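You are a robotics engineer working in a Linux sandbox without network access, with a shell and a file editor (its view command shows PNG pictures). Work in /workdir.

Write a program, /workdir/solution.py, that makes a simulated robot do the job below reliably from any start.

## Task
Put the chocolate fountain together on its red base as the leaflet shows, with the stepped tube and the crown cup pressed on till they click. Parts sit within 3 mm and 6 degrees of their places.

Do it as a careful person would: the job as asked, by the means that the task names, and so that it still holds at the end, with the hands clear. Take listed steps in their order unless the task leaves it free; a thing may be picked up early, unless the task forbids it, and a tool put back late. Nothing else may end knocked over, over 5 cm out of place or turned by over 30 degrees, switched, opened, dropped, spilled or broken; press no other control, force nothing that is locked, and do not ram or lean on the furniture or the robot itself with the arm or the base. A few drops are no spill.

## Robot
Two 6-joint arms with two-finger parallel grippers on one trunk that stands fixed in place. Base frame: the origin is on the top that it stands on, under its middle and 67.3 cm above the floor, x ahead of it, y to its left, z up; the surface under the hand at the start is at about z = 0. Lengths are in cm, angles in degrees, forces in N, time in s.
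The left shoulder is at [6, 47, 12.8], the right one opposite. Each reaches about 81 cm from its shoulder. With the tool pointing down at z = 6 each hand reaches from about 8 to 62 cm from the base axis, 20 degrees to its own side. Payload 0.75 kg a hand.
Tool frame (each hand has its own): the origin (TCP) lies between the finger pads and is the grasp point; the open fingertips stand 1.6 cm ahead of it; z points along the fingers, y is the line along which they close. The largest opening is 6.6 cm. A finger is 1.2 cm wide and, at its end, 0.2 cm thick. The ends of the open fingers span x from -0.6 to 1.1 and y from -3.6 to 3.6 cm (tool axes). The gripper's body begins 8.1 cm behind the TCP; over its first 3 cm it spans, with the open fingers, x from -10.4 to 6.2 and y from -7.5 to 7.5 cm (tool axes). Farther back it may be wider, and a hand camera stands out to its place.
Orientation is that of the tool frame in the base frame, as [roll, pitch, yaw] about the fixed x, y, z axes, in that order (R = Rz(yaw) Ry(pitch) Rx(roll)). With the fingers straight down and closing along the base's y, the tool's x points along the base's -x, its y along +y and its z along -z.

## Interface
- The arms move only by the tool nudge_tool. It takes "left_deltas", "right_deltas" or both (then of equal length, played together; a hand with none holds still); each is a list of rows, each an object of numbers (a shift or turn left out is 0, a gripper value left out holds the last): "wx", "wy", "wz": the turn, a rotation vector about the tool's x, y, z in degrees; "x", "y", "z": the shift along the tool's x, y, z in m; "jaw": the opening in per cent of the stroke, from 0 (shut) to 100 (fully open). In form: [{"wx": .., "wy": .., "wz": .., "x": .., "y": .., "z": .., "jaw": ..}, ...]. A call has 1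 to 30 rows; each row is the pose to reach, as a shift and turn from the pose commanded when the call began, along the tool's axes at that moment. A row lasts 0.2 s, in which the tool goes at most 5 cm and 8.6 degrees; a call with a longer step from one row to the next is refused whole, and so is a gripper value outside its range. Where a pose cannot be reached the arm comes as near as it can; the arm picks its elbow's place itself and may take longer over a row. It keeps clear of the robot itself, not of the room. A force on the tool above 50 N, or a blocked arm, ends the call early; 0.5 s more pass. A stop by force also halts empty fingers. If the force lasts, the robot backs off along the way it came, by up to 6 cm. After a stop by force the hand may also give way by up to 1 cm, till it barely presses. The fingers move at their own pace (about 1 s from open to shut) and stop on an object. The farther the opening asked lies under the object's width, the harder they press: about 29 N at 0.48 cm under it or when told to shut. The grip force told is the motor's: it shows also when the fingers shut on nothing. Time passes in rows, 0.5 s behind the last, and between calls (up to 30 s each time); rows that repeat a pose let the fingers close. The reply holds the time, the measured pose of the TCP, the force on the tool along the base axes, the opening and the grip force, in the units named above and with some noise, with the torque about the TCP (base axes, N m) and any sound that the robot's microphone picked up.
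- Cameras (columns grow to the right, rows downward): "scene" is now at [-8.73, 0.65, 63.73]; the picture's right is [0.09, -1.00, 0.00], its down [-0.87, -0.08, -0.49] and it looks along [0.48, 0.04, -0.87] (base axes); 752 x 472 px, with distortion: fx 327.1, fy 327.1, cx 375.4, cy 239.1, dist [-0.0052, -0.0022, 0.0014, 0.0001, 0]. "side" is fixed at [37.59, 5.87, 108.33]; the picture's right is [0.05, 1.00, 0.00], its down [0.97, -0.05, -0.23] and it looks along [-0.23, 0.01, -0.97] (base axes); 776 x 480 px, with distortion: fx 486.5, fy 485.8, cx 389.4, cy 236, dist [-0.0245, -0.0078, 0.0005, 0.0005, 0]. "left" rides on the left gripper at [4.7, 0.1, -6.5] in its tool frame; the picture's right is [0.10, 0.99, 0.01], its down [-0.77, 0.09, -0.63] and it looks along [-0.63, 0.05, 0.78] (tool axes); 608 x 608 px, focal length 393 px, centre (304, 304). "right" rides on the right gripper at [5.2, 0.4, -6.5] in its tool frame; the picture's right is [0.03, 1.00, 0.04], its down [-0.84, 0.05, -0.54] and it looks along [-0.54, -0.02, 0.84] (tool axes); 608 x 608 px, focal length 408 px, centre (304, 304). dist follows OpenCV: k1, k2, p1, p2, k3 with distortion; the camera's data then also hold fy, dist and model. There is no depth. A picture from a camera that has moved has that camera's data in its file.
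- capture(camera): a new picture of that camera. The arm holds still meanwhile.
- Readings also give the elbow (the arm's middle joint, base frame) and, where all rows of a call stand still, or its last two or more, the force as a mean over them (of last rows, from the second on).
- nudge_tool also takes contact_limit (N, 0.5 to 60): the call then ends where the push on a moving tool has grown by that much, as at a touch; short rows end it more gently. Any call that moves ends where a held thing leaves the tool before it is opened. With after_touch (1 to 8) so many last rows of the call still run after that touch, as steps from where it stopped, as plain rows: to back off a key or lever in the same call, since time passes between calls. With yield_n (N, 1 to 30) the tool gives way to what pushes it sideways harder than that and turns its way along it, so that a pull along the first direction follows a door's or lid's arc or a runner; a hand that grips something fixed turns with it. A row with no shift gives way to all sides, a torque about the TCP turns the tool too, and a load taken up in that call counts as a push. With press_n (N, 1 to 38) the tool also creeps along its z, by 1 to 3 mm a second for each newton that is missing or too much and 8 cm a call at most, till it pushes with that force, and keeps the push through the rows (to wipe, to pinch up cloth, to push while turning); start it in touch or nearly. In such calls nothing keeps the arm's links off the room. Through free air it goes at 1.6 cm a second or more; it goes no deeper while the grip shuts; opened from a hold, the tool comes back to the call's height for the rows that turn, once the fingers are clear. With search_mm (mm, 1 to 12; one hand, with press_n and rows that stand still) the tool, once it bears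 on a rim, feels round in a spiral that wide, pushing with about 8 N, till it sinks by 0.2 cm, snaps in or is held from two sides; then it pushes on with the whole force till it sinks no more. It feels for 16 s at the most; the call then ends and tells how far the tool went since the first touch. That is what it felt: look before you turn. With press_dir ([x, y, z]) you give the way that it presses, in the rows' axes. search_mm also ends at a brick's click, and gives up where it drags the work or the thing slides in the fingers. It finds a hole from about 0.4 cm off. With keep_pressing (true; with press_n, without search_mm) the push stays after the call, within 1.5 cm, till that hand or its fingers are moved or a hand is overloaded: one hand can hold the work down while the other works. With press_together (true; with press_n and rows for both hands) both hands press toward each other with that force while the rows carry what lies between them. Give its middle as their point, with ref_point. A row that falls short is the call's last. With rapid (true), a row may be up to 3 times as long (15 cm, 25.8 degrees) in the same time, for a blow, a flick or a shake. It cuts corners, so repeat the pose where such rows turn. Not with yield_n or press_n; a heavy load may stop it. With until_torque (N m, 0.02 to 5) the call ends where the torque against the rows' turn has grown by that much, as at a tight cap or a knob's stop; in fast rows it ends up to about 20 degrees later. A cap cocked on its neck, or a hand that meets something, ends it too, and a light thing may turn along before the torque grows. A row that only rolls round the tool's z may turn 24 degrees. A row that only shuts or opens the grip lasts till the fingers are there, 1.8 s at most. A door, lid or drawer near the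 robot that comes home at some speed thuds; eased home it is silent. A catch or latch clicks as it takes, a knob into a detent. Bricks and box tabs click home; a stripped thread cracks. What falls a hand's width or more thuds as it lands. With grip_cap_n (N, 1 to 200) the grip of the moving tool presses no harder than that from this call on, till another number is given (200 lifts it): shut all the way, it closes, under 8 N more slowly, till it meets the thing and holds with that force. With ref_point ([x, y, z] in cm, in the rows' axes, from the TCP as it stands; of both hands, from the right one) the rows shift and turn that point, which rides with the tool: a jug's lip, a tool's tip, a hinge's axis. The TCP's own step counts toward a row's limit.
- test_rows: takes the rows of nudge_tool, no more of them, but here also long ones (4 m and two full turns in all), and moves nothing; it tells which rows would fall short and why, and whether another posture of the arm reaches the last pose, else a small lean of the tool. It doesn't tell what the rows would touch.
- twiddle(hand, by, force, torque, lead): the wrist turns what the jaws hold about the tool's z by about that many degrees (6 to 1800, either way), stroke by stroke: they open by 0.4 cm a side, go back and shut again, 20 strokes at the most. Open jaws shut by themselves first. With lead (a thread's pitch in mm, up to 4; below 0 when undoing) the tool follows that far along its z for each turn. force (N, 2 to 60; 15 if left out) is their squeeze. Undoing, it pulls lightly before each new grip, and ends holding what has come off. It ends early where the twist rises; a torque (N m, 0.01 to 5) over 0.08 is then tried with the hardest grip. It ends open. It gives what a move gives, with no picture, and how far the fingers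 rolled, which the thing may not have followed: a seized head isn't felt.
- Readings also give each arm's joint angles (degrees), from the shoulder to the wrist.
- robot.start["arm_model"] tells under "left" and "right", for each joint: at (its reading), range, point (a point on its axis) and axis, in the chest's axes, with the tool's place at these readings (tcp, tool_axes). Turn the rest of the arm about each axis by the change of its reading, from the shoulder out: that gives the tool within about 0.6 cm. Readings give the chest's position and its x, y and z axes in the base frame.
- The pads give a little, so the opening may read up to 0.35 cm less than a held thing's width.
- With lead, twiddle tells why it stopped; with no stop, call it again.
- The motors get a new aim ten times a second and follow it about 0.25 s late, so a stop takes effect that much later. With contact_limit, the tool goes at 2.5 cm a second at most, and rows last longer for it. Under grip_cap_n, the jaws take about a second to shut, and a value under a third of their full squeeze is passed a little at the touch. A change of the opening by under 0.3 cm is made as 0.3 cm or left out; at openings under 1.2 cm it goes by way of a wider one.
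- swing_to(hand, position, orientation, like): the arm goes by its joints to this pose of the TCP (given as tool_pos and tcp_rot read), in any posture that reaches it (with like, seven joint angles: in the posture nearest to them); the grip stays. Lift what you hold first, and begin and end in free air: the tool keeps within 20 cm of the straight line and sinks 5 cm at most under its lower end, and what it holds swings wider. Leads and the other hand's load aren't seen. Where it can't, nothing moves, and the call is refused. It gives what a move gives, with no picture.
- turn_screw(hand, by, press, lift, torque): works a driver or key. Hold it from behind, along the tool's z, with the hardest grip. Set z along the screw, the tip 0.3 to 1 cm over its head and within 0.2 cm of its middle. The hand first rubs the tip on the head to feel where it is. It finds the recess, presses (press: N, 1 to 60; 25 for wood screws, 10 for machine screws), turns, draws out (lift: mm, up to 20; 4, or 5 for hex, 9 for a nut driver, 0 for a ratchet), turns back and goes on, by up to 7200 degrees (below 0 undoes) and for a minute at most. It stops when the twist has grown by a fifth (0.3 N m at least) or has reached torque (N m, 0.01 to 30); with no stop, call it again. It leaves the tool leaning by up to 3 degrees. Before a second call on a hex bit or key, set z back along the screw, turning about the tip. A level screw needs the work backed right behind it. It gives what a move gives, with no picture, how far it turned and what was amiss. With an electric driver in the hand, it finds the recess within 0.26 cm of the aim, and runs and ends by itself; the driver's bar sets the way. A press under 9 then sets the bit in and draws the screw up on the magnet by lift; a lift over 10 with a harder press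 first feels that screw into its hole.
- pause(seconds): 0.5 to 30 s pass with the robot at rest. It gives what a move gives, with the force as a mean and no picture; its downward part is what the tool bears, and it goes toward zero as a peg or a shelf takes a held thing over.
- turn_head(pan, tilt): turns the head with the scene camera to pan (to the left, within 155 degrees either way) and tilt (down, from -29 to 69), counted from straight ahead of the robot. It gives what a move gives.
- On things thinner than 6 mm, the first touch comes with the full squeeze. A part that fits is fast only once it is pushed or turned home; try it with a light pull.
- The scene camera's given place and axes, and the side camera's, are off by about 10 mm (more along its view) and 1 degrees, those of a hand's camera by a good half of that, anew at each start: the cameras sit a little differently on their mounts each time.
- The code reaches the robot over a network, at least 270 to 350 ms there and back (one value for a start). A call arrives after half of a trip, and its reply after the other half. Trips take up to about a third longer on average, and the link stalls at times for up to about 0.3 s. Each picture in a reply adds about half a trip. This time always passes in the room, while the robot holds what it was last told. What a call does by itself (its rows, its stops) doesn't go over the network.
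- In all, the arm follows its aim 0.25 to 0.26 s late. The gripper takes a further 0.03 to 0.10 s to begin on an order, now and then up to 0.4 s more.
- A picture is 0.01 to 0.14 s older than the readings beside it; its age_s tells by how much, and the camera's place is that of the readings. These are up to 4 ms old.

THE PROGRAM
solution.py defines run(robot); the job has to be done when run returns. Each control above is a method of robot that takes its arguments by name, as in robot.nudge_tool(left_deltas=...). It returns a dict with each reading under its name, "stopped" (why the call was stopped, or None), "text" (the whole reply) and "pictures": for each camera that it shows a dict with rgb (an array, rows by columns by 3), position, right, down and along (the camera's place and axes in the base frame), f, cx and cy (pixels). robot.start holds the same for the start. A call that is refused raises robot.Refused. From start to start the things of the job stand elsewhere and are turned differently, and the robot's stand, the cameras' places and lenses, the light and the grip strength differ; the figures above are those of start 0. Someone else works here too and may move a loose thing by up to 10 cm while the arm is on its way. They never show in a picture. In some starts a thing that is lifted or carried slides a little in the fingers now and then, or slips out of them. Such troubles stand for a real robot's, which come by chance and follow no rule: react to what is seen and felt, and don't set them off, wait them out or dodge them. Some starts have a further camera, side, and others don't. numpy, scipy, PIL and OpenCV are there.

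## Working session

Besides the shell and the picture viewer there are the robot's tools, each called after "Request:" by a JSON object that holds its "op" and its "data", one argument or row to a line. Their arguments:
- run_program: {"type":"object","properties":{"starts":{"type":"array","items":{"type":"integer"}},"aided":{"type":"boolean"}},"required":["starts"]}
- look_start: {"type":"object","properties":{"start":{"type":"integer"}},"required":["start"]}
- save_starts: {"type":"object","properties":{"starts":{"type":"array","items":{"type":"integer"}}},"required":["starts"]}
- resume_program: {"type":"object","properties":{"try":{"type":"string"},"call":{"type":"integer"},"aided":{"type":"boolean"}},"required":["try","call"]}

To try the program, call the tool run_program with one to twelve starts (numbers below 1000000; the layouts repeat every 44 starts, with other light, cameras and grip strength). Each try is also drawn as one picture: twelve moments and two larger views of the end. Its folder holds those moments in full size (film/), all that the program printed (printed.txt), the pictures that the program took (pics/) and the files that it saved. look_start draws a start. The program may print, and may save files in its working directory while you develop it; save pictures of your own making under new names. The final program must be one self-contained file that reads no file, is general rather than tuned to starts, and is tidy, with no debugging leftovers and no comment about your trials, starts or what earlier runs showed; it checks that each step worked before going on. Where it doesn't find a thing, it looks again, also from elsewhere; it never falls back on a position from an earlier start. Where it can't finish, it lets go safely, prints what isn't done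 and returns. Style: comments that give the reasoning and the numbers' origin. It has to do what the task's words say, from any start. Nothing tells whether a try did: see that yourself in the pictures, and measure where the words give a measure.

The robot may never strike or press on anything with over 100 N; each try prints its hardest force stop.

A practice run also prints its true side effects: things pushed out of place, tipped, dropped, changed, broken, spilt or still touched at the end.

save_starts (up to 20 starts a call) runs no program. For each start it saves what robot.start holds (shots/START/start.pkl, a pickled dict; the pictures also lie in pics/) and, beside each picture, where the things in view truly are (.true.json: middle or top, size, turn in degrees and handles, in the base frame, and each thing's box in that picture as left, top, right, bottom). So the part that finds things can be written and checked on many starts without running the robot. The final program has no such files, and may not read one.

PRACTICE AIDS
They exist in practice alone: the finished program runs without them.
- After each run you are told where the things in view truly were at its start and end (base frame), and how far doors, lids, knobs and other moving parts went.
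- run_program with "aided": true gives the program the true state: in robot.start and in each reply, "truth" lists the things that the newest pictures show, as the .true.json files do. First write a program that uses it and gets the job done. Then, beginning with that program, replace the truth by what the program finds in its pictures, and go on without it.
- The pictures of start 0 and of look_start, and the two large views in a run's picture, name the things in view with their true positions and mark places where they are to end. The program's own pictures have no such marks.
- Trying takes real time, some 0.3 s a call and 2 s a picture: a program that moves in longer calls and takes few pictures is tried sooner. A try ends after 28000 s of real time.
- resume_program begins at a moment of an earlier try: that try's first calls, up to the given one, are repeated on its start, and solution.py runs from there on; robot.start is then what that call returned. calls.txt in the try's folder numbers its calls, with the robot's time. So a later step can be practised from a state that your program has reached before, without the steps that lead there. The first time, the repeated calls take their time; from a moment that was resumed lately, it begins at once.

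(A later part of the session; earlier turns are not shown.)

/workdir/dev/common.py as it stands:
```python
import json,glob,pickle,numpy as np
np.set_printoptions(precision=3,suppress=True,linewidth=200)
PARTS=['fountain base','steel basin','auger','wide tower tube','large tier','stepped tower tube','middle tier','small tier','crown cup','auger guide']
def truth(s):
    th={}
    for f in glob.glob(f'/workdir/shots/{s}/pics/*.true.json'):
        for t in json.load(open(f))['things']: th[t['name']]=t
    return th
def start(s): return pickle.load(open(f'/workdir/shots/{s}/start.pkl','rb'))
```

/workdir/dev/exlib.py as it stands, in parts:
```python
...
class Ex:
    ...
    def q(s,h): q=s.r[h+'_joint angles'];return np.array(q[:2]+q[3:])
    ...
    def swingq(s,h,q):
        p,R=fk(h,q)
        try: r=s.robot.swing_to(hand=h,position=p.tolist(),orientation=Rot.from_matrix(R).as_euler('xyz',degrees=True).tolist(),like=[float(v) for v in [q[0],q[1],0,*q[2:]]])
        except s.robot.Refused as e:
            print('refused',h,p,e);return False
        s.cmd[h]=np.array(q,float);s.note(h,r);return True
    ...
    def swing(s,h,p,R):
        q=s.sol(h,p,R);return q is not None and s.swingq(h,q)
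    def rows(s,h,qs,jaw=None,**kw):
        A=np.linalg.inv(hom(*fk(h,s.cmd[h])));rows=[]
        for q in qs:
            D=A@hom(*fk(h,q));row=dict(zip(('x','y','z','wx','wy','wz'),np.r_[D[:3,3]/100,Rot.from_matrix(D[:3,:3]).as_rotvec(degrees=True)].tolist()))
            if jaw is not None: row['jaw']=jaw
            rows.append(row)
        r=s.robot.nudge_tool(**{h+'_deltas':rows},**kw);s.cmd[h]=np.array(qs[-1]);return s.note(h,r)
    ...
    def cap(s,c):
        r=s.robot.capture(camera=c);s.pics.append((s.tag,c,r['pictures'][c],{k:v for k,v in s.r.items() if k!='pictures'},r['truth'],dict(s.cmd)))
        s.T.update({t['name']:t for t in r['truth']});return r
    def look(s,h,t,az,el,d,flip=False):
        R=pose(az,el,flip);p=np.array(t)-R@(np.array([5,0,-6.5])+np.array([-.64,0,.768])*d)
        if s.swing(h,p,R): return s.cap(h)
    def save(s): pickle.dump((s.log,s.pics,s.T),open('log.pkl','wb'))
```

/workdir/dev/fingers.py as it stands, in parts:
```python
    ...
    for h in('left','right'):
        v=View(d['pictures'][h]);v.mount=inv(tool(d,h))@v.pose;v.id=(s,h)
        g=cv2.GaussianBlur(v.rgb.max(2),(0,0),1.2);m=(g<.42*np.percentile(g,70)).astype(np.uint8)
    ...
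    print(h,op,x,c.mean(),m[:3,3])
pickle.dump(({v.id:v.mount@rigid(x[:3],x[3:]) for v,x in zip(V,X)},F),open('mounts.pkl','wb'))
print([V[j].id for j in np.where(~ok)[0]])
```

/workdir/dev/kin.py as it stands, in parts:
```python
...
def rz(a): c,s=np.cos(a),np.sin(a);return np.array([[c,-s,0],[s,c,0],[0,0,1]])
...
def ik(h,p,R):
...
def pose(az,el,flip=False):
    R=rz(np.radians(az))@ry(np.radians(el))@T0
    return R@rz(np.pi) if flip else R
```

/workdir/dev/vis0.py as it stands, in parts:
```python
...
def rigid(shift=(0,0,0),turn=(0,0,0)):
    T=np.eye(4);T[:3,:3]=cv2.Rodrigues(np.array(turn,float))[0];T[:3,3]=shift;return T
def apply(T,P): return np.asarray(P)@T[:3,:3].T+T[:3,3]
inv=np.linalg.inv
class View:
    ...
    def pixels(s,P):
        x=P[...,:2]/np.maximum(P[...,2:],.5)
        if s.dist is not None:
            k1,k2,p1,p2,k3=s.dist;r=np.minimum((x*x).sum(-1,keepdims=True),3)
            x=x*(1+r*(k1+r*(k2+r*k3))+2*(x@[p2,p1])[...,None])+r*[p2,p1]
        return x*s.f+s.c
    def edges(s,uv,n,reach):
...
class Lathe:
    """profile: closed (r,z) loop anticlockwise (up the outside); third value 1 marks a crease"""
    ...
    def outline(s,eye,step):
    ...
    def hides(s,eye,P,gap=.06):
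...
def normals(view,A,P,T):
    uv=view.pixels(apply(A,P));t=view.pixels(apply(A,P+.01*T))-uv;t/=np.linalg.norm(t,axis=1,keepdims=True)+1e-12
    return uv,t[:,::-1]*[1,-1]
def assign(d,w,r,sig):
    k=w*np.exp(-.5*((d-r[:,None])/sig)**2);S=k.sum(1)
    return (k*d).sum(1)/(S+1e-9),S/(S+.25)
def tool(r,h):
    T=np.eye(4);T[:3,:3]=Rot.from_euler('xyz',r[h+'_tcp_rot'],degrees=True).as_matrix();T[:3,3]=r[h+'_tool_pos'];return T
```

View /workdir/v/m1.png

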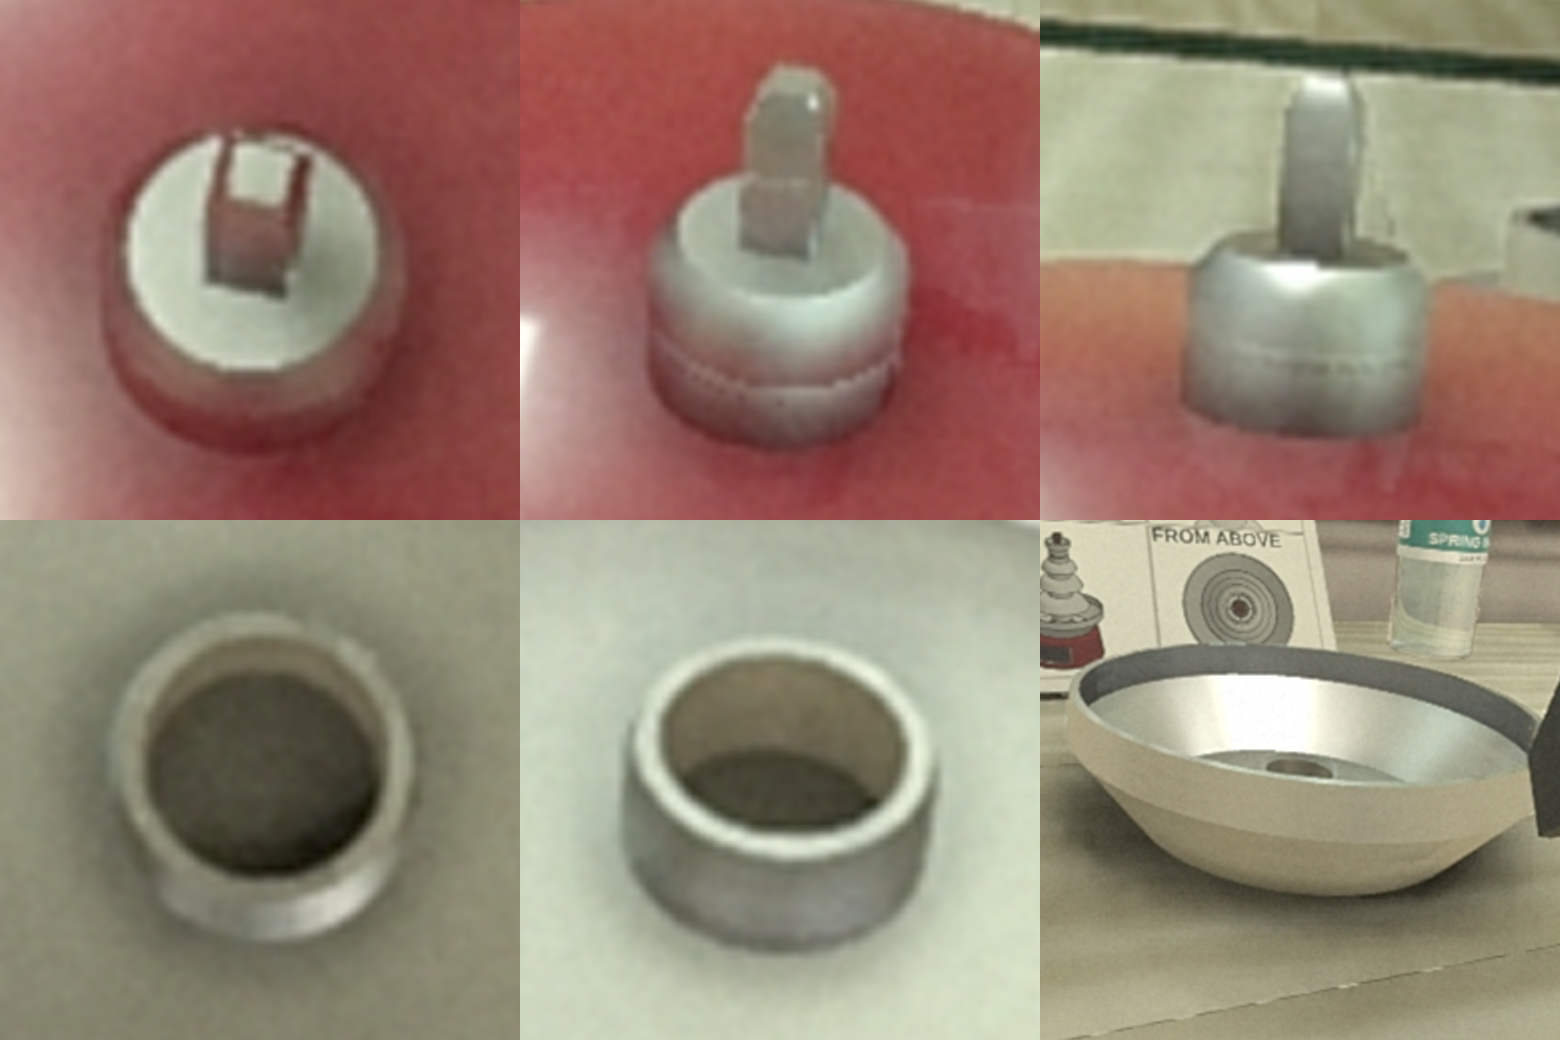

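```bash
cd /workdir/dev; cat > prof.py <<'E'
from common import *
from vis0 import *
import sys,os
D=dict(b_top=7.0,b_rt=7.7,b_ch=.4,b_r=8.2,b_br=.97,b_bz=8.3,b_br2=.78,b_bz2=8.6,
 s_r0=5.6,s_z1=3.4,s_ri=8.3,s_zi=3.5,s_rf=5.4,s_zf=.3,s_rc=1.3,s_zc=1.5,s_rh=1.1,
 w_zf=.3,w_r=2.0,w_z1=6.3,w_rr=2.4,w_z2=6.6,w_z3=6.8,w_ri=1.8,w_zi=8.0,w_rj=1.6,
 l_r1=4.6,l_z1=1.9,l_rc=2.45,l_z2=2.6,l_ri=2.15,l_zi=2.3,
 m_r1=3.8,m_z1=1.7,m_rc=2.2,m_z2=2.3,m_ri=1.9,m_zi=2.0,
 k_r1=3.1,k_z1=1.45,k_rc=1.95,k_z2=2.0,k_ri=1.62,k_zi=1.7,
 t_r0=1.7,t_z0=1.1,t_r1=2.02,t_z1=3.5,t_r2=1.78,t_z2=7.2,t_r3=1.5,t_ri=1.25,
 c_r0=1.95,c_z0=1.2,c_z1=1.9,c_ri=2.3,c_z2=2.0,c_r2=1.8,c_z3=1.2,c_rh=1.3,
 g_r0=.8,g_z0=2.6,g_r1=.95,g_r2=.75,a_r0=.9,a_z0=2.0,a_r1=.38)
def tier(d,p,R,H): return [(R,0,1),(d[p+'_r1'],d[p+'_z1'],0),(d[p+'_rc'],d[p+'_z2'],1),(d[p+'_rc'],H,1),(d[p+'_ri'],H,1),(d[p+'_ri'],d[p+'_zi'],1),(d[p+'_r1']-.2,d[p+'_z1']-.2,0),(R-.3,0,0)]
def profs(d):
  return {
 'fountain base':[(d['b_r'],0,1),(d['b_rt'],d['b_top']-d['b_ch'],0),(d['b_rt']-.3*d['b_ch'],d['b_top']-.3*d['b_ch'],1),(d['b_rt']-d['b_ch'],d['b_top']-.29*d['b_ch'],0),(d['b_br'],d['b_top'],1),(d['b_br'],d['b_bz'],0),(d['b_br2'],d['b_bz2'],1),(.35,d['b_bz2'],0),(.35,10.1,0),(0,10.1,0),(0,0,0)],
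 'steel basin':[(d['s_r0'],0,1),(8.6,d['s_z1'],1),(8.6,4.6,1),(d['s_ri'],4.6,1),(d['s_ri'],d['s_zi'],1),(d['s_rf'],d['s_zf'],1),(d['s_rc'],d['s_zf'],1),(d['s_rc'],d['s_zc'],1),(d['s_rh'],d['s_zc'],1),(d['s_rh'],0,1)],
 'auger':[(d['a_r0'],0,1),(d['a_r0'],d['a_z0'],1),(d['a_r1'],d['a_z0'],0),(d['a_r1'],18.8,0),(0,18.8,0),(0,0,0)],
 'wide tower tube':[(2.7,0,1),(2.7,d['w_zf'],1),(d['w_r'],d['w_zf'],1),(d['w_r'],d['w_z1'],0),(d['w_rr'],d['w_z2'],1),(d['w_r'],d['w_z3'],1),(d['w_r'],9.2,1),(d['w_ri'],9.2,1),(d['w_ri'],d['w_zi'],0),(d['w_rj'],d['w_zi'],0),(d['w_rj'],0,0)],
 'large tier':tier(d,'l',5.8,3.8),'middle tier':tier(d,'m',4.7,3.5),'small tier':tier(d,'k',3.7,3.2),
 'stepped tower tube':[(d['t_r0']-.15,0,1),(d['t_r0'],.25,0),(d['t_r0'],d['t_z0'],0),(d['t_r1'],d['t_z0'],1),(d['t_r1'],d['t_z1'],1),(d['t_r2'],d['t_z1'],0),(d['t_r2'],d['t_z2'],1),(d['t_r3'],d['t_z2'],0),(d['t_r3'],10,0),(d['t_r3']-.1,10.2,1),(d['t_ri'],10.2,0),(d['t_ri'],0,0)],
 'crown cup':[(d['c_r0'],0,1),(d['c_r0'],d['c_z0'],0),(2.6,d['c_z1'],0),(2.6,2.8,1),(d['c_ri'],2.8,1),(d['c_ri'],d['c_z2'],0),(d['c_r2'],d['c_z3'],0),(d['c_rh'],d['c_z3'],1),(d['c_rh'],d['c_z3']-.2,1),(1.6,d['c_z3']-.2,0),(1.6,0,0)],
 'auger guide':[(d['g_r0'],0,1),(d['g_r0'],d['g_z0'],0),(d['g_r1'],d['g_z0']+.2,0),(d['g_r1'],4.0,0),(d['g_r2'],4.2,1),(0,4.2,0),(0,0,0)]}
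def response(v,blur):
    g=cv2.GaussianBlur(v.img,(0,0),1.0);gx=cv2.Sobel(g,-1,1,0)/8;gy=cv2.Sobel(g,-1,0,1)/8
    xx,yy,xy=[cv2.GaussianBlur(a.mean(2),(0,0),.8) for a in(gx*gx,gy*gy,gx*gy)];e=xx+yy+.015**2
    return [cv2.GaussianBlur(a/e,(0,0),blur) for a in(xx-yy,2*xy)]
def seek(v,uv,n,S):
    R=[np.pad(a,S) for a in response(v,1.2)];sc=0
    for (x,y),(a,b) in zip(np.round(uv).astype(int),n):
        sc=sc+(a*a-b*b)*R[0][y:y+2*S+1,x:x+2*S+1]+2*a*b*R[1][y:y+2*S+1,x:x+2*S+1]
    y,x=np.unravel_index(sc.argmax(),sc.shape);return np.array([x-S,y-S]),sc.max()/len(uv)
mounts,F=pickle.load(open('mounts.pkl','rb'))
from kin import *
s=35;TT=truth(s);sr=sum(TT[n]['size'][0] for n in PARTS)/82.41;sz=sum(TT[n]['size'][2] for n in PARTS)/70.4;print(sr,sz)
L=pickle.load(open('../runs/005_start35/log.pkl','rb'));st=start(s)
V=[]
for c,r in L[6:31]:
    v=View(r['pictures'][c]);m0=inv(tool(st,c))@View(st['pictures'][c]).pose;v.tool=v.pose@inv(m0);v.mount=mounts[s,c];v.pose=v.tool@v.mount;v.h=c
    v.mask=np.ones((608,608),np.uint8)
    for f in F:
        u=v.pixels(apply(inv(v.mount),f));u[0]=u[1]+9*(u[0]-u[1]);u[3]=u[2]+9*(u[3]-u[2]);cv2.fillPoly(v.mask,[u.astype(np.int32)],0)
    v.mask=cv2.erode(v.mask,np.ones((9,9)),borderValue=0,borderType=cv2.BORDER_CONSTANT);V.append(v)
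z0=-.37
def place(n,x):
    t=TT[n];T=rigid([*t['centre'][:2],z0+(1.4*sz if n=='auger' else 0)])
    if n.startswith('stepped'): return rigid(np.array(t['centre'])+x[:3])@rigid(turn=[0,0,np.radians(t['yaw'])+x[3]*.1])@rigid(turn=[0,np.radians(93),0])@rigid([0,0,-5.1*sz])@np.diag([sr,sr,sz,1])
    return rigid([x[0],x[1],0])@T@np.diag([sr,sr,sz,1])
keys=list(D);nd=len(keys);x=np.r_[[D[k] for k in keys],np.zeros(4*10+6*len(V))];x0=x.copy()
SG=np.r_[[.3]*nd,[.03]*40,([1]*3+[.05]*3)*len(V)]
def cam(j,x): o=nd+40+6*j;return V[j].pose@rigid(x[o:o+3],x[o+3:o+6])
def AA(j,k,x): return inv(cam(j,x))@place(PARTS[k],x[nd+4*k:nd+4*k+4])
def samp(j,x):
    v=V[j];out=[];PR=profs(dict(zip(keys,x)))
    for k,n in enumerate(PARTS):
        A=AA(j,k,x)
        if A[2,3]<3: continue
        b=Lathe(PR[n]);eye=inv(A)[:3,3];P,T,I=b.outline(eye,5*A[2,3]/400);uv,nn=normals(v,A,P,T)
        ij=np.clip(uv,0,607).astype(int);ok=(v.mask[ij[:,1],ij[:,0]]>0)&~b.hides(eye,P)
        if ok.sum()>5: out.append((k,P[ok],I[ok],uv[ok],nn[ok]))
    return out
for j,v in enumerate(V):
    best=None
    for roll in np.radians([-3,-2,-1,0,1,2,3]):
        o=nd+40+6*j;x[o+5]=roll;S=samp(j,x);d,sc=seek(v,np.vstack([a[3] for a in S]),np.vstack([a[4] for a in S]),45)
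        if best is None or sc>best[0]: best=sc,roll,d
    x[o+3:o+6]=best[2][1]/v.f[0]*.93,-best[2][0]/v.f[0]*.93,best[1]
def pts(n,I,x):
    p=np.array(profs(dict(zip(keys,x)))[n])[:,:2];i=I[:,0].astype(int);rz=p[i]+(np.roll(p,-1,0)-p)[i]*I[:,1:2]
    return np.c_[rz[:,0]*np.cos(I[:,2]),rz[:,0]*np.sin(I[:,2]),rz[:,1]]
pre=dict(zip(PARTS,'bsawltmkcg'))
for it,sig in enumerate([5,4,3,3,2.5,2,2,2,1.5,1.5,1.5,1.2,1.2,1,1,1,.8,.8,.7,.7,.7]):
    H=np.diag(SG**-2.);g=-(x-x0)/SG**2;E=[]
    for j,v in enumerate(V):
        for k,P,I,uv,n in samp(j,x):
            d,w=v.edges(uv,n,int(3*sig)+1);t,c=assign(d,w,np.zeros(len(P)),sig)
            idx=[i for i,q in enumerate(keys) if q[0]==pre[PARTS[k]]]+list(range(nd+4*k,nd+4*k+4))+list(range(nd+40+6*j,nd+46+6*j));J=[]
            for i in idx:
                y=x.copy();y[i]+=1e-5;J.append(((v.pixels(apply(AA(j,k,y),pts(PARTS[k],I,y) if i<nd else P))-uv)*n).sum(1)/1e-5)
            J=np.array(J).T;W=c/sig**2;H[np.ix_(idx,idx)]+=J.T*W@J;g[idx]+=J.T@(W*t);E.append((c.sum(),len(c),(c*t*t).sum()))
    x+=1.4*np.linalg.solve(H,g);E=np.sum(E,0)
print(E[0]/E[1],np.sqrt(E[2]/E[0]))
sd=np.sqrt(np.diag(inv(H)));print(', '.join(f'{k}={a:.2f}'+('?' if b>.05 else '') for k,a,b in zip(keys,x,sd)))
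O=[]
for j,v in enumerate(V):
    Tt=cam(j,x)@inv(v.mount);Dl=inv(v.tool)@Tt;q=min(ik(v.h,v.tool[:3,3],v.tool[:3,:3]),key=lambda q:abs(q[3]))
    print(j,v.h,q.round(0),'world',(Tt-v.tool)[:3,3].round(2),'tool',Dl[:3,3].round(2),Rot.from_matrix(Dl[:3,:3]).as_rotvec(degrees=True).round(1))
    S=samp(j,x);k,P,I,uv,n=min(S,key=lambda a:np.linalg.norm(a[3].mean(0)-[304,250]));c=(uv.min(0)+uv.max(0))/2;kk=300/(np.ptp(uv,axis=0).max()+14)
    o=cv2.warpAffine(np.ascontiguousarray(v.rgb[:,:,::-1]),np.array([[-kk,0,150+kk*c[0]],[0,-kk,150+kk*c[1]]]),(300,300),flags=cv2.INTER_CUBIC)
    for u in 150-(uv-c)*kk: cv2.circle(o,(int(u[0]*16),int(u[1]*16)),12,(0,0,255),-1,cv2.LINE_AA,4)
    O.append(o)
cv2.imwrite('../v/m1.png',np.vstack([np.hstack(O[i:i+5]) for i in range(0,25,5)]))
E
time python3 prof.py
```

```text
0.8785341584759132 0.8792613636363635
0.7092021907595949 0.3734289501059976
b_top=6.74, b_rt=7.68, b_ch=1.17, b_r=8.14, b_br=1.19, b_bz=8.09?, b_br2=0.95, b_bz2=8.40, s_r0=6.00, s_z1=2.99, s_ri=8.26, s_zi=3.17, s_rf=5.87, s_zf=0.28, s_rc=1.52, s_zc=1.60, s_rh=1.23, w_zf=0.52, w_r=1.94, w_z1=6.45?, w_rr=2.40, w_z2=7.01, w_z3=6.48, w_ri=1.72, w_zi=8.00?, w_rj=1.60?, l_r1=4.52?, l_z1=1.87?, l_rc=2.42, l_z2=2.50, l_ri=2.04, l_zi=2.25, m_r1=3.67?, m_z1=1.62?, m_rc=2.24, m_z2=2.24, m_ri=1.85, m_zi=1.98, k_r1=3.05, k_z1=1.47, k_rc=2.05, k_z2=1.91, k_ri=1.66, k_zi=1.66, t_r0=1.63, t_z0=1.00, t_r1=2.02, t_z1=3.19, t_r2=1.82, t_z2=6.97, t_r3=1.63, t_ri=1.25?, c_r0=2.00, c_z0=0.93, c_z1=1.79, c_ri=2.27, c_z2=2.00?, c_r2=1.80?, c_z3=1.20, c_rh=1.30, g_r0=0.86, g_z0=2.57, g_r1=1.06, g_r2=0.92, a_r0=1.05, a_z0=2.18, a_r1=0.39
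0 right [ 77.  23.  63.  -0. 105.   0.] world [ 0.18 -0.08 -0.27] tool [-0.01 -0.19  0.27] [ 1.6  0.4 -1.2]
1 right [ 77. -12. 116.  -0.  57.  -0.] world [ 0.22 -0.18 -0.18] tool [ 0.18 -0.26  0.13] [ 1.1  0.6 -2.6]
2 right [ 77. -28. 151.  -1.  13.   1.] world [-0.03 -0.16 -0.28] tool [ 0.31 -0.    0.09] [-0.1  0.5 -3.2]
3 left [ 39.  37.  42.   0. 112.  -0.] world [0.05 0.75 0.06] tool [0.44 0.61 0.02] [1.5 1.5 2. ]
4 left [ 39.  -1. 109.   0.  54.   0.] world [-0.    0.52 -0.21] tool [0.38 0.4  0.1 ] [ 1.2  1.8 -1.4]
5 left [ 39. -13. 145.  -1.   4.   1.] world [ 0.07  0.47 -0.5 ] tool [0.52 0.4  0.2 ] [ 0.1  1.6 -1.6]
6 right [  8. -52. 151.   0.  37.   0.] world [-0.    0.26 -0.03] tool [-0.    0.26  0.05] [ 1.1  0.8 -2. ]
7 right [ 92. -18. 120.   0.  89.  -0.] world [ 0.41 -0.03 -0.13] tool [ 0.02 -0.41  0.14] [ 1.8  0.9 -1.6]
8 right [ 92. -56. 148.  -0.  68.   0.] world [ 0.49 -0.03 -0.19] tool [ 0.11 -0.48  0.17] [ 1.2  0.6 -2.2]
9 left [ 51.   1. 102.   0.  87.  -0.] world [-0.11  0.59  0.11] tool [ 0.54  0.28 -0.01] [ 1.8  1.7 -0.5]
10 left [ 52. -31. 140.  -0.  52.   0.] world [-0.05  0.58 -0.28] tool [0.55 0.32 0.1 ] [ 1.2  1.7 -1.4]
11 left [ 51. -53. 169.   1.  19.  -1.] world [-0.14  0.32 -0.48] tool [0.58 0.09 0.11] [ 0.6  1.6 -1.6]
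12 right [ 24. -33. 136.  -0.  88.  -0.] world [ 0.08 -0.36  0.05] tool [ 0.08 -0.36 -0.03] [ 1.3  0.4 -1.7]
13 right [ 25. -79. 156.  -0.  84.   1.] world [ 0.13 -0.47 -0.07] tool [ 0.1  -0.49  0.04] [ 1.2  0.4 -1.8]
14 right [42. 34. 59.  0. 98.  0.] world [ 0.23 -0.19  0.02] tool [-0.04 -0.29 -0.03] [ 0.7  1.  -1.6]
15 right [ 42.   5. 111.  -0.  46.  -0.] world [ 0.   -0.11 -0.17] tool [ 0.12 -0.08  0.14] [ 0.9  0.4 -2.7]
16 right [ 42.  -4. 142.  -3.  -2.   3.] world [-0.19  0.16 -0.25] tool [0.2  0.25 0.15] [-0.3  0.4 -3. ]
17 right [56. 34. 61. -0. 96.  0.] world [ 0.03 -0.14 -0.26] tool [ 0.05 -0.1   0.28] [ 2.1  0.  -1.3]
18 right [ 56.   7. 110.  -0.  45.  -0.] world [ 0.01 -0.12 -0.18] tool [ 0.14 -0.07  0.14] [ 0.9  0.5 -2.7]
19 right [ 56.  -1. 139.   1.  -1.  -1.] world [-0.18  0.14 -0.32] tool [0.21 0.22 0.24] [-0.4  0.4 -3.2]
20 right [ 44.  -7. 113.  -0.  85.  -0.] world [ 0.19 -0.22 -0.02] tool [ 0.01 -0.29  0.02] [ 1.6  0.5 -1.7]
21 right [ 44. -41. 146.   0.  56.  -0.] world [ 0.15 -0.22 -0.14] tool [ 0.08 -0.26  0.11] [ 1.1  0.4 -2.5]
22 left [20. 16. 89.  0. 85. -0.] world [-0.22  0.31  0.01] tool [0.32 0.21 0.05] [ 1.9  1.2 -0.5]
23 left [ 21. -10. 129.   0.  42.   0.] world [-0.07  0.36 -0.29] tool [0.28 0.32 0.22] [ 1.1  1.6 -1.6]
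24 left [ 21. -18. 157.  -3.  -3.   3.] world [ 0.22  0.68 -0.46] tool [0.34 0.72 0.31] [-0.3  2.  -1.2]
real	0m16.720s
user	0m15.681s
sys	0m1.137s
```

View /workdir/v/m1.png

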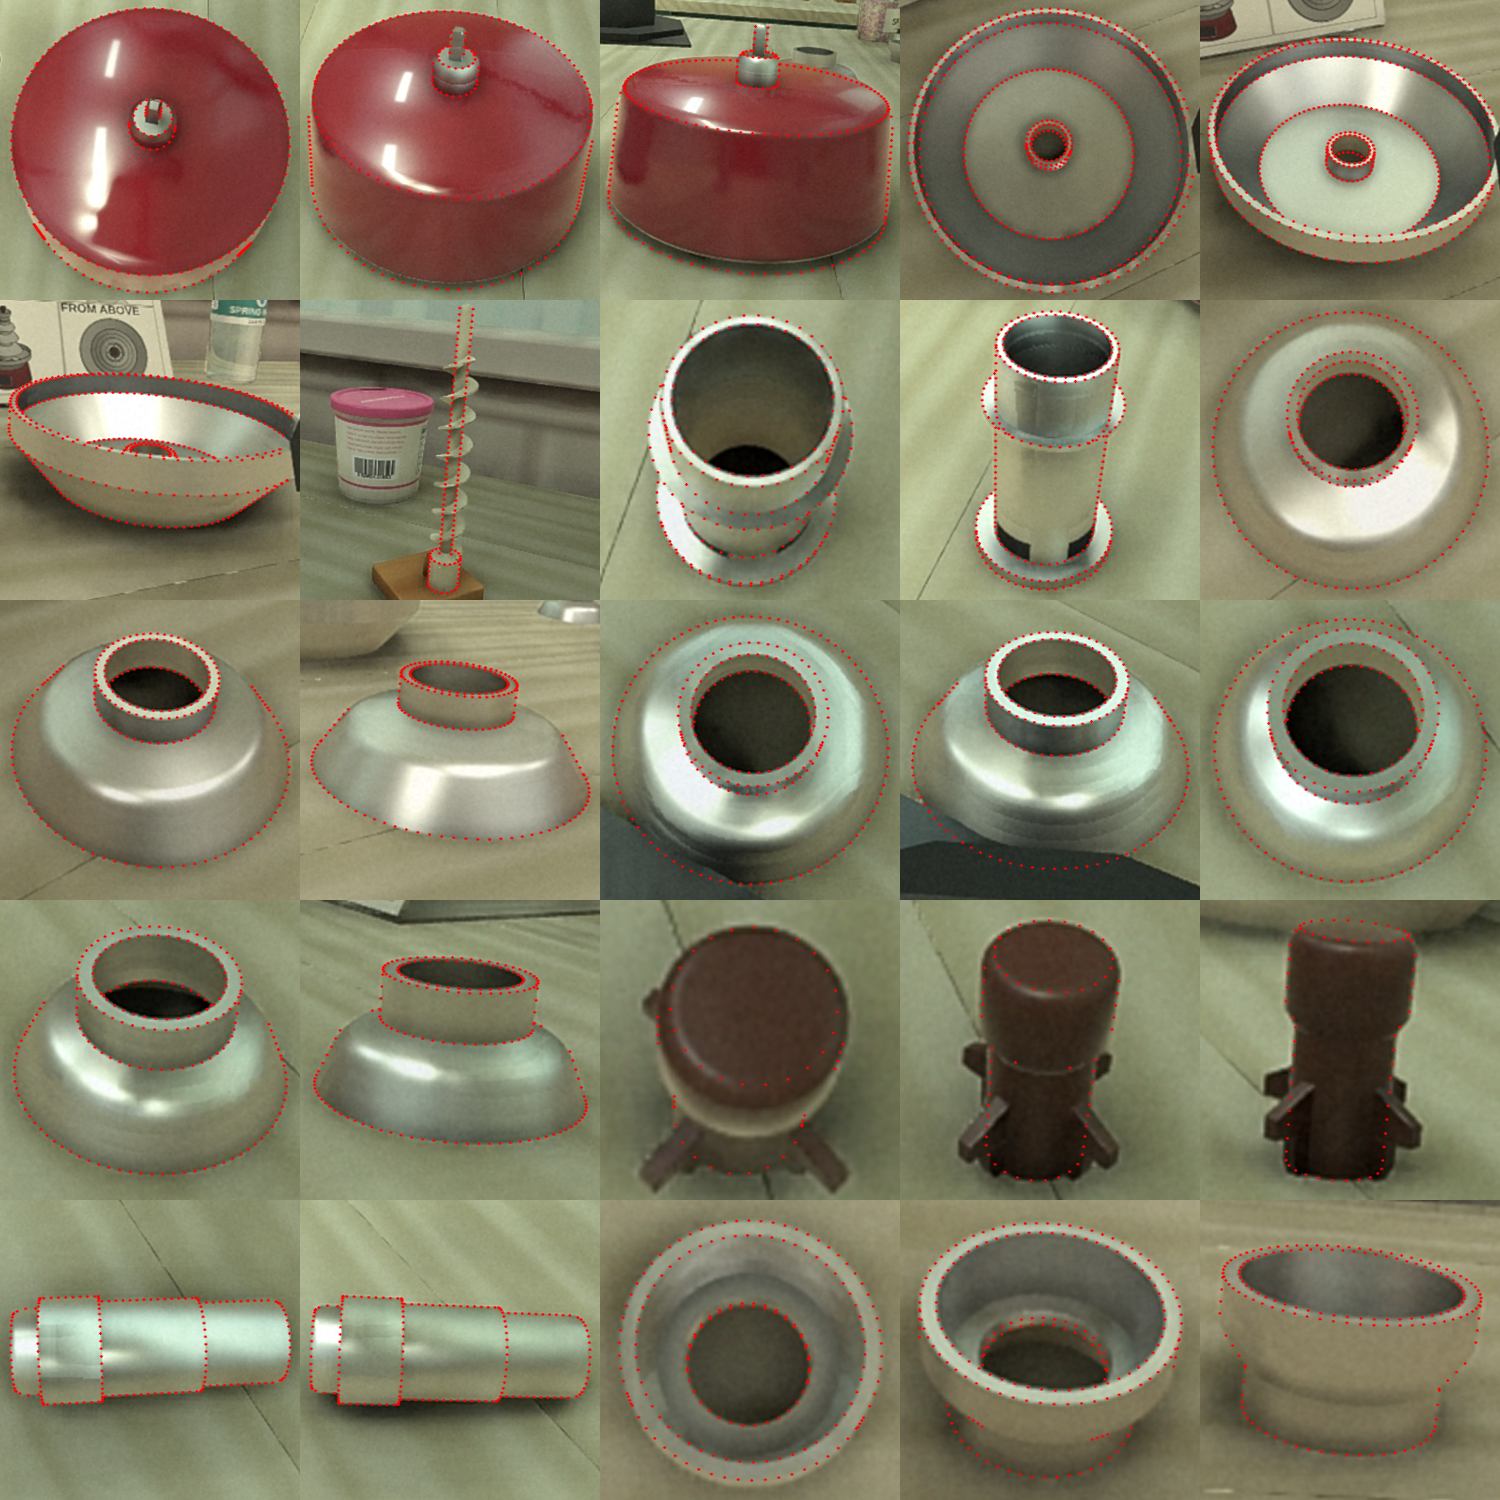

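```bash
cd /workdir; cat > dev/ex3.py <<'E'
def run(robot):
    E=Ex(robot);rng=np.random.default_rng(0);h='right'
    E.swing('left',[30,60,25],pose(0,90))
    q0=np.array([62,-8,110,0,55,0.]);E.tag='stair';E.swingq(h,q0);E.cap(h)
    for k in [1,2,3,6,5,4,3,2,1,-2,-1,0,1,2]:
        E.rows(h,[q0+.3*k]);E.cap(h)
    E.tag='rand'
    for i in range(8):
        q=q0+rng.choice([-1,1],6)*rng.uniform(1,3,6);c=E.cmd[h]
        E.rows(h,[c+(q-c)*u for u in(.25,.5,.75,1)]);E.cap(h)
    E.tag='far'
    for i in range(20):
        E.look(h,[rng.uniform(25,35),rng.uniform(-5,5),3],rng.uniform(10,125),rng.uniform(65,95),rng.uniform(36,42))
    E.save()
E
cat dev/kin.py dev/exlib.py dev/ex3.py > solution.py
```

```text
(no output)
```

Request:
{"op": "run_program", "data": {
  "starts": [35],
  "aided": true
}}

```text
start 35: the program ran to its end; ended at 87 s after 86 calls; force stops 0; side effects: none; picture: runs/007_start35/film.png
truly, at the start (base frame, cm): fountain base middle [16.5, -2.2, 4.1], turned 159.0 degrees; steel basin middle [46.0, 14.4, 1.7], turned -132.0 degrees; auger middle [46.3, -41.6, 9.1], turned -123.0 degrees; wide tower tube middle [5.1, -23.2, 3.7], turned 146.0 degrees; large tier middle [27.3, 20.3, 1.3], turned -113.0 degrees; middle tier middle [20.6, -40.4, 1.2], turned -113.0 degrees; small tier middle [43.1, -14.1, 1.0], turned 95.0 degrees; auger guide middle [33.5, -6.2, 1.5], turned -75.0 degrees; stepped tower tube middle [27.1, -26.9, 1.3], turned -38.0 degrees; crown cup middle [43.9, 32.7, 0.9], turned -24.0 degrees; jar of sprinkles middle [46.8, 47.7, 4.6], turned 88.0 degrees; leaflet middle [69.3, 20.6, 11.9], turned -99.0 degrees; drying peg middle [47.0, -40.5, 1.0], turned -48.0 degrees
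truly, at the end (base frame, cm): fountain base middle [16.5, -2.2, 4.1], turned 159.0 degrees; steel basin middle [46.0, 14.4, 1.7], turned -132.0 degrees; auger middle [46.3, -41.6, 9.1], turned -123.0 degrees; wide tower tube middle [5.1, -23.2, 3.7], turned 146.0 degrees; large tier middle [27.3, 20.3, 1.3], turned -113.0 degrees; middle tier middle [20.6, -40.4, 1.2], turned -113.0 degrees; small tier middle [43.1, -14.1, 1.0], turned 95.0 degrees; auger guide middle [33.5, -6.2, 1.5], turned -75.0 degrees; stepped tower tube middle [27.1, -26.9, 1.3], turned -38.0 degrees; crown cup middle [43.9, 32.7, 0.9], turned -24.0 degrees; jar of sprinkles middle [46.8, 47.7, 4.6], turned 88.0 degrees; drying peg middle [47.0, -40.5, 1.0], turned -48.0 degrees; pint of strawberry ice cream middle [61.8, -32.7, 4.2], turned 149.0 degrees; bottle of water middle [63.9, -10.4, 9.1], turned -85.0 degrees
refused right [ 1.92739773 -4.14714371 20.38934317] it found no way there; nothing moved
```

```bash
cd /workdir/dev; python3 - <<'E'
s=open('prof.py').read()
s=s.replace("def tier(","""D.update(b_top=6.6,b_z1=.4,b_z2=6.0,b_r2=7.4,b_z3=6.45,b_rt=7.68,b_r=8.2, b_br=1.19, b_bz=8.09, b_br2=0.95, b_bz2=8.40, s_r0=6.00, s_z1=2.99, s_ri=8.26, s_zi=3.17, s_rf=5.87, s_zf=0.28, s_rc=1.52, s_zc=1.60, s_rh=1.23, w_zf=0.4, w_r=1.94, w_z1=6.3, w_rr=2.40, w_z2=6.9, w_z3=6.9, w_ri=1.72, l_r1=4.52, l_z1=1.87, l_rc=2.42, l_z2=2.50, l_ri=2.04, l_zi=2.25, m_r1=3.67, m_z1=1.62, m_rc=2.24, m_z2=2.24, m_ri=1.85, m_zi=1.98, k_r1=3.05, k_z1=1.47, k_rc=2.05, k_z2=1.91, k_ri=1.66, k_zi=1.66, t_r0=1.63, t_z0=1.00, t_r1=2.02, t_z1=3.19, t_r2=1.82, t_z2=6.97, t_r3=1.63, c_r0=2.00, c_z0=0.93, c_z1=1.79, c_ri=2.27, c_z3=1.20, c_rh=1.30, g_r0=0.86, g_z0=2.57, g_r1=1.06, g_r2=0.92, a_r0=1.05, a_z0=2.18, a_r1=0.39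)
def tier(""",1)
a=s.index(" 'fountain base':[");b=s.index("(d['b_br'],d['b_top'],1)")
s=s[:a]+" 'fountain base':[(7.5,0,0),(7.5,d['b_z1'],0),(d['b_r'],d['b_z1'],1),(d['b_rt'],d['b_z2'],0),(d['b_r2'],d['b_z3'],1),"+s[b:]
s=s.replace("for c,r in L[6:31]:","PICS=pickle.load(open('../runs/007_start35/log.pkl','rb'))[1]\nfor c,r in L[6:31]+[(p[1],{'pictures':{p[1]:p[2]}}) for p in PICS]:")
s=s.replace("    print(j,v.h,q.round(0)","    OUT.append((v.h,v.tool,Tt,cam(j,x),v.mount,inv(H)[nd+40+6*j:,nd+40+6*j:][:6,:6]))\n    if 0:print(j,v.h,q.round(0)").replace("O=[]\n","O=[];OUT=[]\n")
s+="pickle.dump(OUT,open('poses.pkl','wb'))\n"
open('prof.py','w').write(s)
E
time python3 prof.py; cat > err.py <<'E'
from common import *
from vis0 import *
from kin import *
np.set_printoptions(precision=2)
O=pickle.load(open('poses.pkl','rb'));PICS=pickle.load(open('../runs/007_start35/log.pkl','rb'))[1]
prev=0
for j,(h,T,Tt,C,M,cov) in enumerate(O[25:]):
    r=PICS[j][3];q=r[h+'_joint angles'];q=np.array(q[:2]+q[3:])
    a=min(ik(h,T[:3,3],T[:3,:3]),key=lambda k:abs(k-q).sum());b=min(ik(h,Tt[:3,3],Tt[:3,:3]),key=lambda k:abs(k-q).sum())
    print(j,a.round(1),np.sign(a-prev).astype(int),b-a,(Tt-T)[:3,3]);prev=a
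E
python3 err.py
```

```text
0.8785341584759132 0.8792613636363635
0.714309039056762 0.36896097793806804
b_top=6.77, b_rt=7.68, b_ch=0.40?, b_r=8.20, b_br=1.19, b_bz=7.42, b_br2=0.96, b_bz2=8.40, s_r0=6.02, s_z1=2.98, s_ri=8.28, s_zi=3.17, s_rf=5.89, s_zf=0.28, s_rc=1.21, s_zc=1.62, s_rh=1.21, w_zf=0.53, w_r=1.95, w_z1=6.46?, w_rr=2.39, w_z2=7.00, w_z3=6.94, w_ri=1.72, w_zi=8.00?, w_rj=1.60?, l_r1=4.51?, l_z1=1.86?, l_rc=2.06, l_z2=2.22, l_ri=2.06, l_zi=2.22, m_r1=3.68?, m_z1=1.63?, m_rc=2.25, m_z2=2.23, m_ri=1.85, m_zi=1.98, k_r1=3.12, k_z1=1.44, k_rc=2.04, k_z2=1.91, k_ri=1.66, k_zi=1.67, t_r0=1.62, t_z0=1.02, t_r1=2.03, t_z1=3.21, t_r2=1.83, t_z2=7.00, t_r3=1.63, t_ri=1.25?, c_r0=2.00, c_z0=0.94, c_z1=1.79, c_ri=2.28, c_z2=2.00?, c_r2=1.80?, c_z3=1.19, c_rh=1.30, g_r0=0.86, g_z0=2.58, g_r1=1.05, g_r2=0.95, a_r0=1.06, a_z0=2.40, a_r1=0.39, b_z1=0.90, b_z2=4.68?, b_r2=7.39, b_z3=6.32
0 [ 61.9  -7.7 109.9  -0.1  55.5   0.1] [ 1 -1  1 -1  1  1] [ 0.44  0.19  0.11 -1.56  0.13 -1.29] [ 0.1  -0.13 -0.21]
1 [ 62.1  -7.4 110.3   0.1  55.3   0.2] [ 1  1  1  1 -1  1] [ 0.57  0.22  0.08 -1.68  0.16 -1.08] [ 0.06 -0.1  -0.21]
2 [ 62.3  -7.  110.5   0.7  55.8   0.3] [1 1 1 1 1 1] [ 0.54  0.2   0.13 -1.64  0.12 -1.15] [ 0.06 -0.12 -0.23]
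3 [ 62.7  -6.7 110.8   0.9  56.1   0.8] [1 1 1 1 1 1] [ 0.52  0.21  0.09 -1.64  0.14 -1.17] [ 0.08 -0.12 -0.21]
4 [ 63.7  -5.9 111.7   1.8  56.5   1.6] [1 1 1 1 1 1] [ 0.51  0.19  0.12 -1.63  0.13 -1.17] [ 0.09 -0.14 -0.21]
5 [ 63.7  -5.9 111.8   1.6  56.6   1.6] [ 1 -1  1 -1  1  1] [ 0.5   0.25  0.05 -1.62  0.16 -1.2 ] [ 0.1  -0.12 -0.22]
6 [ 63.5  -5.9 111.7   1.3  56.6   1.4] [-1  1 -1 -1  1 -1] [ 0.5   0.21  0.11 -1.63  0.12 -1.18] [ 0.09 -0.14 -0.22]
7 [ 63.   -5.9 111.5   1.   56.3   0.9] [-1  1 -1 -1 -1 -1] [ 0.48  0.2   0.12 -1.62  0.13 -1.2 ] [ 0.1  -0.15 -0.22]
8 [ 62.8  -5.9 111.3   0.5  56.2   0.7] [-1 -1 -1 -1 -1 -1] [ 0.53  0.24  0.11 -1.66  0.09 -1.14] [ 0.09 -0.11 -0.23]
9 [ 62.6  -6.1 111.    0.2  55.8   0.3] [-1 -1 -1 -1 -1 -1] [ 0.58  0.25  0.06 -1.7   0.15 -1.07] [ 0.07 -0.1  -0.21]
10 [ 61.6  -7.3 110.2  -0.5  54.9  -0.5] [-1 -1 -1 -1 -1 -1] [ 0.53  0.23  0.1  -1.64  0.1  -1.15] [ 0.08 -0.1  -0.22]
11 [ 61.5  -7.3 110.2  -0.2  54.7  -0.5] [-1 -1  1  1 -1  1] [ 0.54  0.22  0.08 -1.63  0.13 -1.14] [ 0.06 -0.09 -0.21]
12 [ 62.   -7.3 110.2  -0.2  55.1   0.1] [ 1  1 -1  1  1  1] [ 0.51  0.24  0.09 -1.64  0.13 -1.17] [ 0.08 -0.11 -0.23]
13 [ 62.   -7.3 110.4   0.3  55.2   0. ] [-1  1  1  1  1 -1] [ 0.54  0.21  0.08 -1.65  0.14 -1.13] [ 0.07 -0.11 -0.21]
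14 [ 62.4  -7.2 110.5   0.5  55.6   0.4] [1 1 1 1 1 1] [ 0.53  0.23  0.06 -1.64  0.15 -1.16] [ 0.08 -0.1  -0.21]
15 [ 62.9  -5.1 112.8  -2.   52.9  -2.1] [ 1  1  1 -1 -1 -1] [ 0.49  0.21  0.06 -1.66  0.19 -1.16] [ 0.09 -0.12 -0.18]
16 [ 64.7  -5.6 108.3   1.1  57.9  -2. ] [ 1 -1 -1  1  1  1] [ 0.46  0.24  0.01 -1.59  0.22 -1.29] [ 0.12 -0.12 -0.2 ]
17 [ 60.9  -9.1 108.2  -2.2  53.7  -3. ] [-1 -1 -1 -1 -1 -1] [ 0.47  0.24  0.09 -1.52  0.2  -1.27] [ 0.06 -0.1  -0.24]
18 [ 64.2  -5.9 108.6   2.3  57.    1.7] [1 1 1 1 1 1] [ 0.48  0.23  0.06 -1.61  0.19 -1.24] [ 0.1  -0.13 -0.23]
19 [ 60.3  -8.6 111.2   2.5  54.1   1.7] [-1 -1  1  1 -1  1] [ 0.54  0.2   0.09 -1.64  0.14 -1.15] [ 0.05 -0.11 -0.22]
20 [ 60.6  -5.2 108.5  -1.2  57.3   1.1] [ 1  1 -1 -1  1 -1] [ 0.48  0.15  0.13 -1.57  0.17 -1.22] [ 0.07 -0.15 -0.18]
21 [ 64.3  -8.2 111.   -1.6  56.7  -1.5] [ 1 -1  1 -1 -1 -1] [ 0.49  0.2   0.13 -1.61  0.13 -1.21] [ 0.1  -0.13 -0.21]
22 [ 63.4  -4.7 111.7  -1.1  57.4   2.5] [-1  1  1  1  1  1] [ 0.48  0.25  0.06 -1.6   0.15 -1.2 ] [ 0.11 -0.12 -0.2 ]
23 [ 63.4 -14.8 109.9   0.8  74.7  -4. ] [-1 -1 -1  1  1 -1] [ 0.41  0.08  0.19 -1.52  0.19 -1.33] [ 0.2  -0.24 -0.16]
24 [59.5  3.4 81.7  0.2 93.5 -3.6] [-1  1 -1 -1  1  1] [ 0.42  0.12  0.05 -1.47  0.22 -1.32] [ 0.17 -0.18 -0.1 ]
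25 [68.5 -4.6 90.1 -0.6 92.9 10.6] [ 1 -1  1 -1 -1  1] [ 0.44  0.11  0.08 -1.5   0.24 -1.3 ] [ 0.21 -0.17 -0.1 ]
26 [ 38.9   6.   70.6  -2.4 106.1 -55.3] [-1  1 -1 -1  1 -1] [ 0.46  0.27 -0.24 -1.51  0.43 -1.24] [ 0.12 -0.17 -0.03]
27 [ 53.5  24.3  51.2  -3.3 106.8 -70.2] [ 1  1 -1 -1  1 -1] [ 0.42  0.47 -0.56 -1.64  0.59 -1.31] [ 0.17 -0.11 -0.06]
28 [ 35.8  16.8  73.6   9.3  87.7 -68.9] [-1 -1  1  1 -1  1] [ 0.46  0.44 -0.72 -1.66  0.85 -1.15] [ 0.11 -0.18 -0.06]
29 [78.  -0.5 92.6 -5.2 82.4 37.6] [ 1 -1  1 -1 -1  1] [ 0.5   0.17  0.04 -1.56  0.23 -1.24] [ 0.19 -0.09 -0.08]
30 [ 33.5   0.2  92.7   5.5  84.9 -61. ] [-1  1  1  1  1 -1] [ 0.44  0.24 -0.16 -1.52  0.37 -1.25] [ 0.1  -0.23 -0.11]
31 [ 24.6  -4.6  94.2   8.8  88.8 -72.4] [-1 -1  1  1  1 -1] [ 0.48  0.21 -0.1  -1.55  0.3  -1.21] [ 0.06 -0.25 -0.15]
32 [ 84.6 -17.7 115.7 -13.1  70.8  47.7] [ 1 -1  1 -1 -1  1] [ 0.53  0.16  0.18 -1.61  0.11 -1.18] [ 0.24 -0.05 -0.08]
33 [ 84.5 -18.1 108.8  -5.   85.4  41.4] [-1 -1 -1  1  1 -1] [ 0.62  0.1   0.24 -1.66  0.1  -1.11] [ 0.27 -0.11 -0.12]
34 [ 79.7 -16.4 108.7  -7.4  78.1  37.6] [-1  1 -1 -1 -1 -1] [ 0.57  0.14  0.17 -1.63  0.13 -1.16] [ 0.24 -0.1  -0.1 ]
35 [73.4 -7.5 98.5 -3.1 81.9 21.5] [-1  1 -1  1  1 -1] [ 0.52  0.11  0.19 -1.52  0.14 -1.22] [ 0.18 -0.14 -0.14]
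36 [58.3 -1.9 89.3 -0.3 95.6  1.7] [-1  1 -1  1  1 -1] [ 0.46  0.06  0.16 -1.54  0.15 -1.26] [ 0.18 -0.21 -0.1 ]
37 [ 18.2   7.4  98.4  25.   75.  -93.9] [-1  1  1  1 -1 -1] [ 0.47  0.33 -0.34 -1.6   0.44 -1.19] [-0.05 -0.18 -0.26]
38 [87.5 -5.5 90.8 -2.7 93.9 45.6] [ 1 -1 -1 -1  1  1] [ 0.65  0.09  0.18 -1.59  0.19 -1.11] [ 0.18 -0.1  -0.11]
39 [100.3  13.8  78.  -13.3  88.   83.7] [ 1  1 -1 -1 -1  1] [ 0.59  0.16  0.32 -1.68 -0.01 -1.08] [ 0.13 -0.01 -0.14]
40 [ 38.2   2.7  96.5  13.9  75.1 -63.6] [-1 -1  1  1 -1 -1] [ 0.41  0.25 -0.1  -1.58  0.33 -1.31] [ 0.07 -0.24 -0.24]
41 [ 52.1 -18.2 111.9   4.4  73.5 -17.4] [ 1 -1  1 -1 -1  1] [ 0.41  0.16  0.06 -1.5   0.23 -1.35] [ 0.17 -0.24 -0.17]
real	0m49.903s
user	0m48.370s
sys	0m2.841s
```

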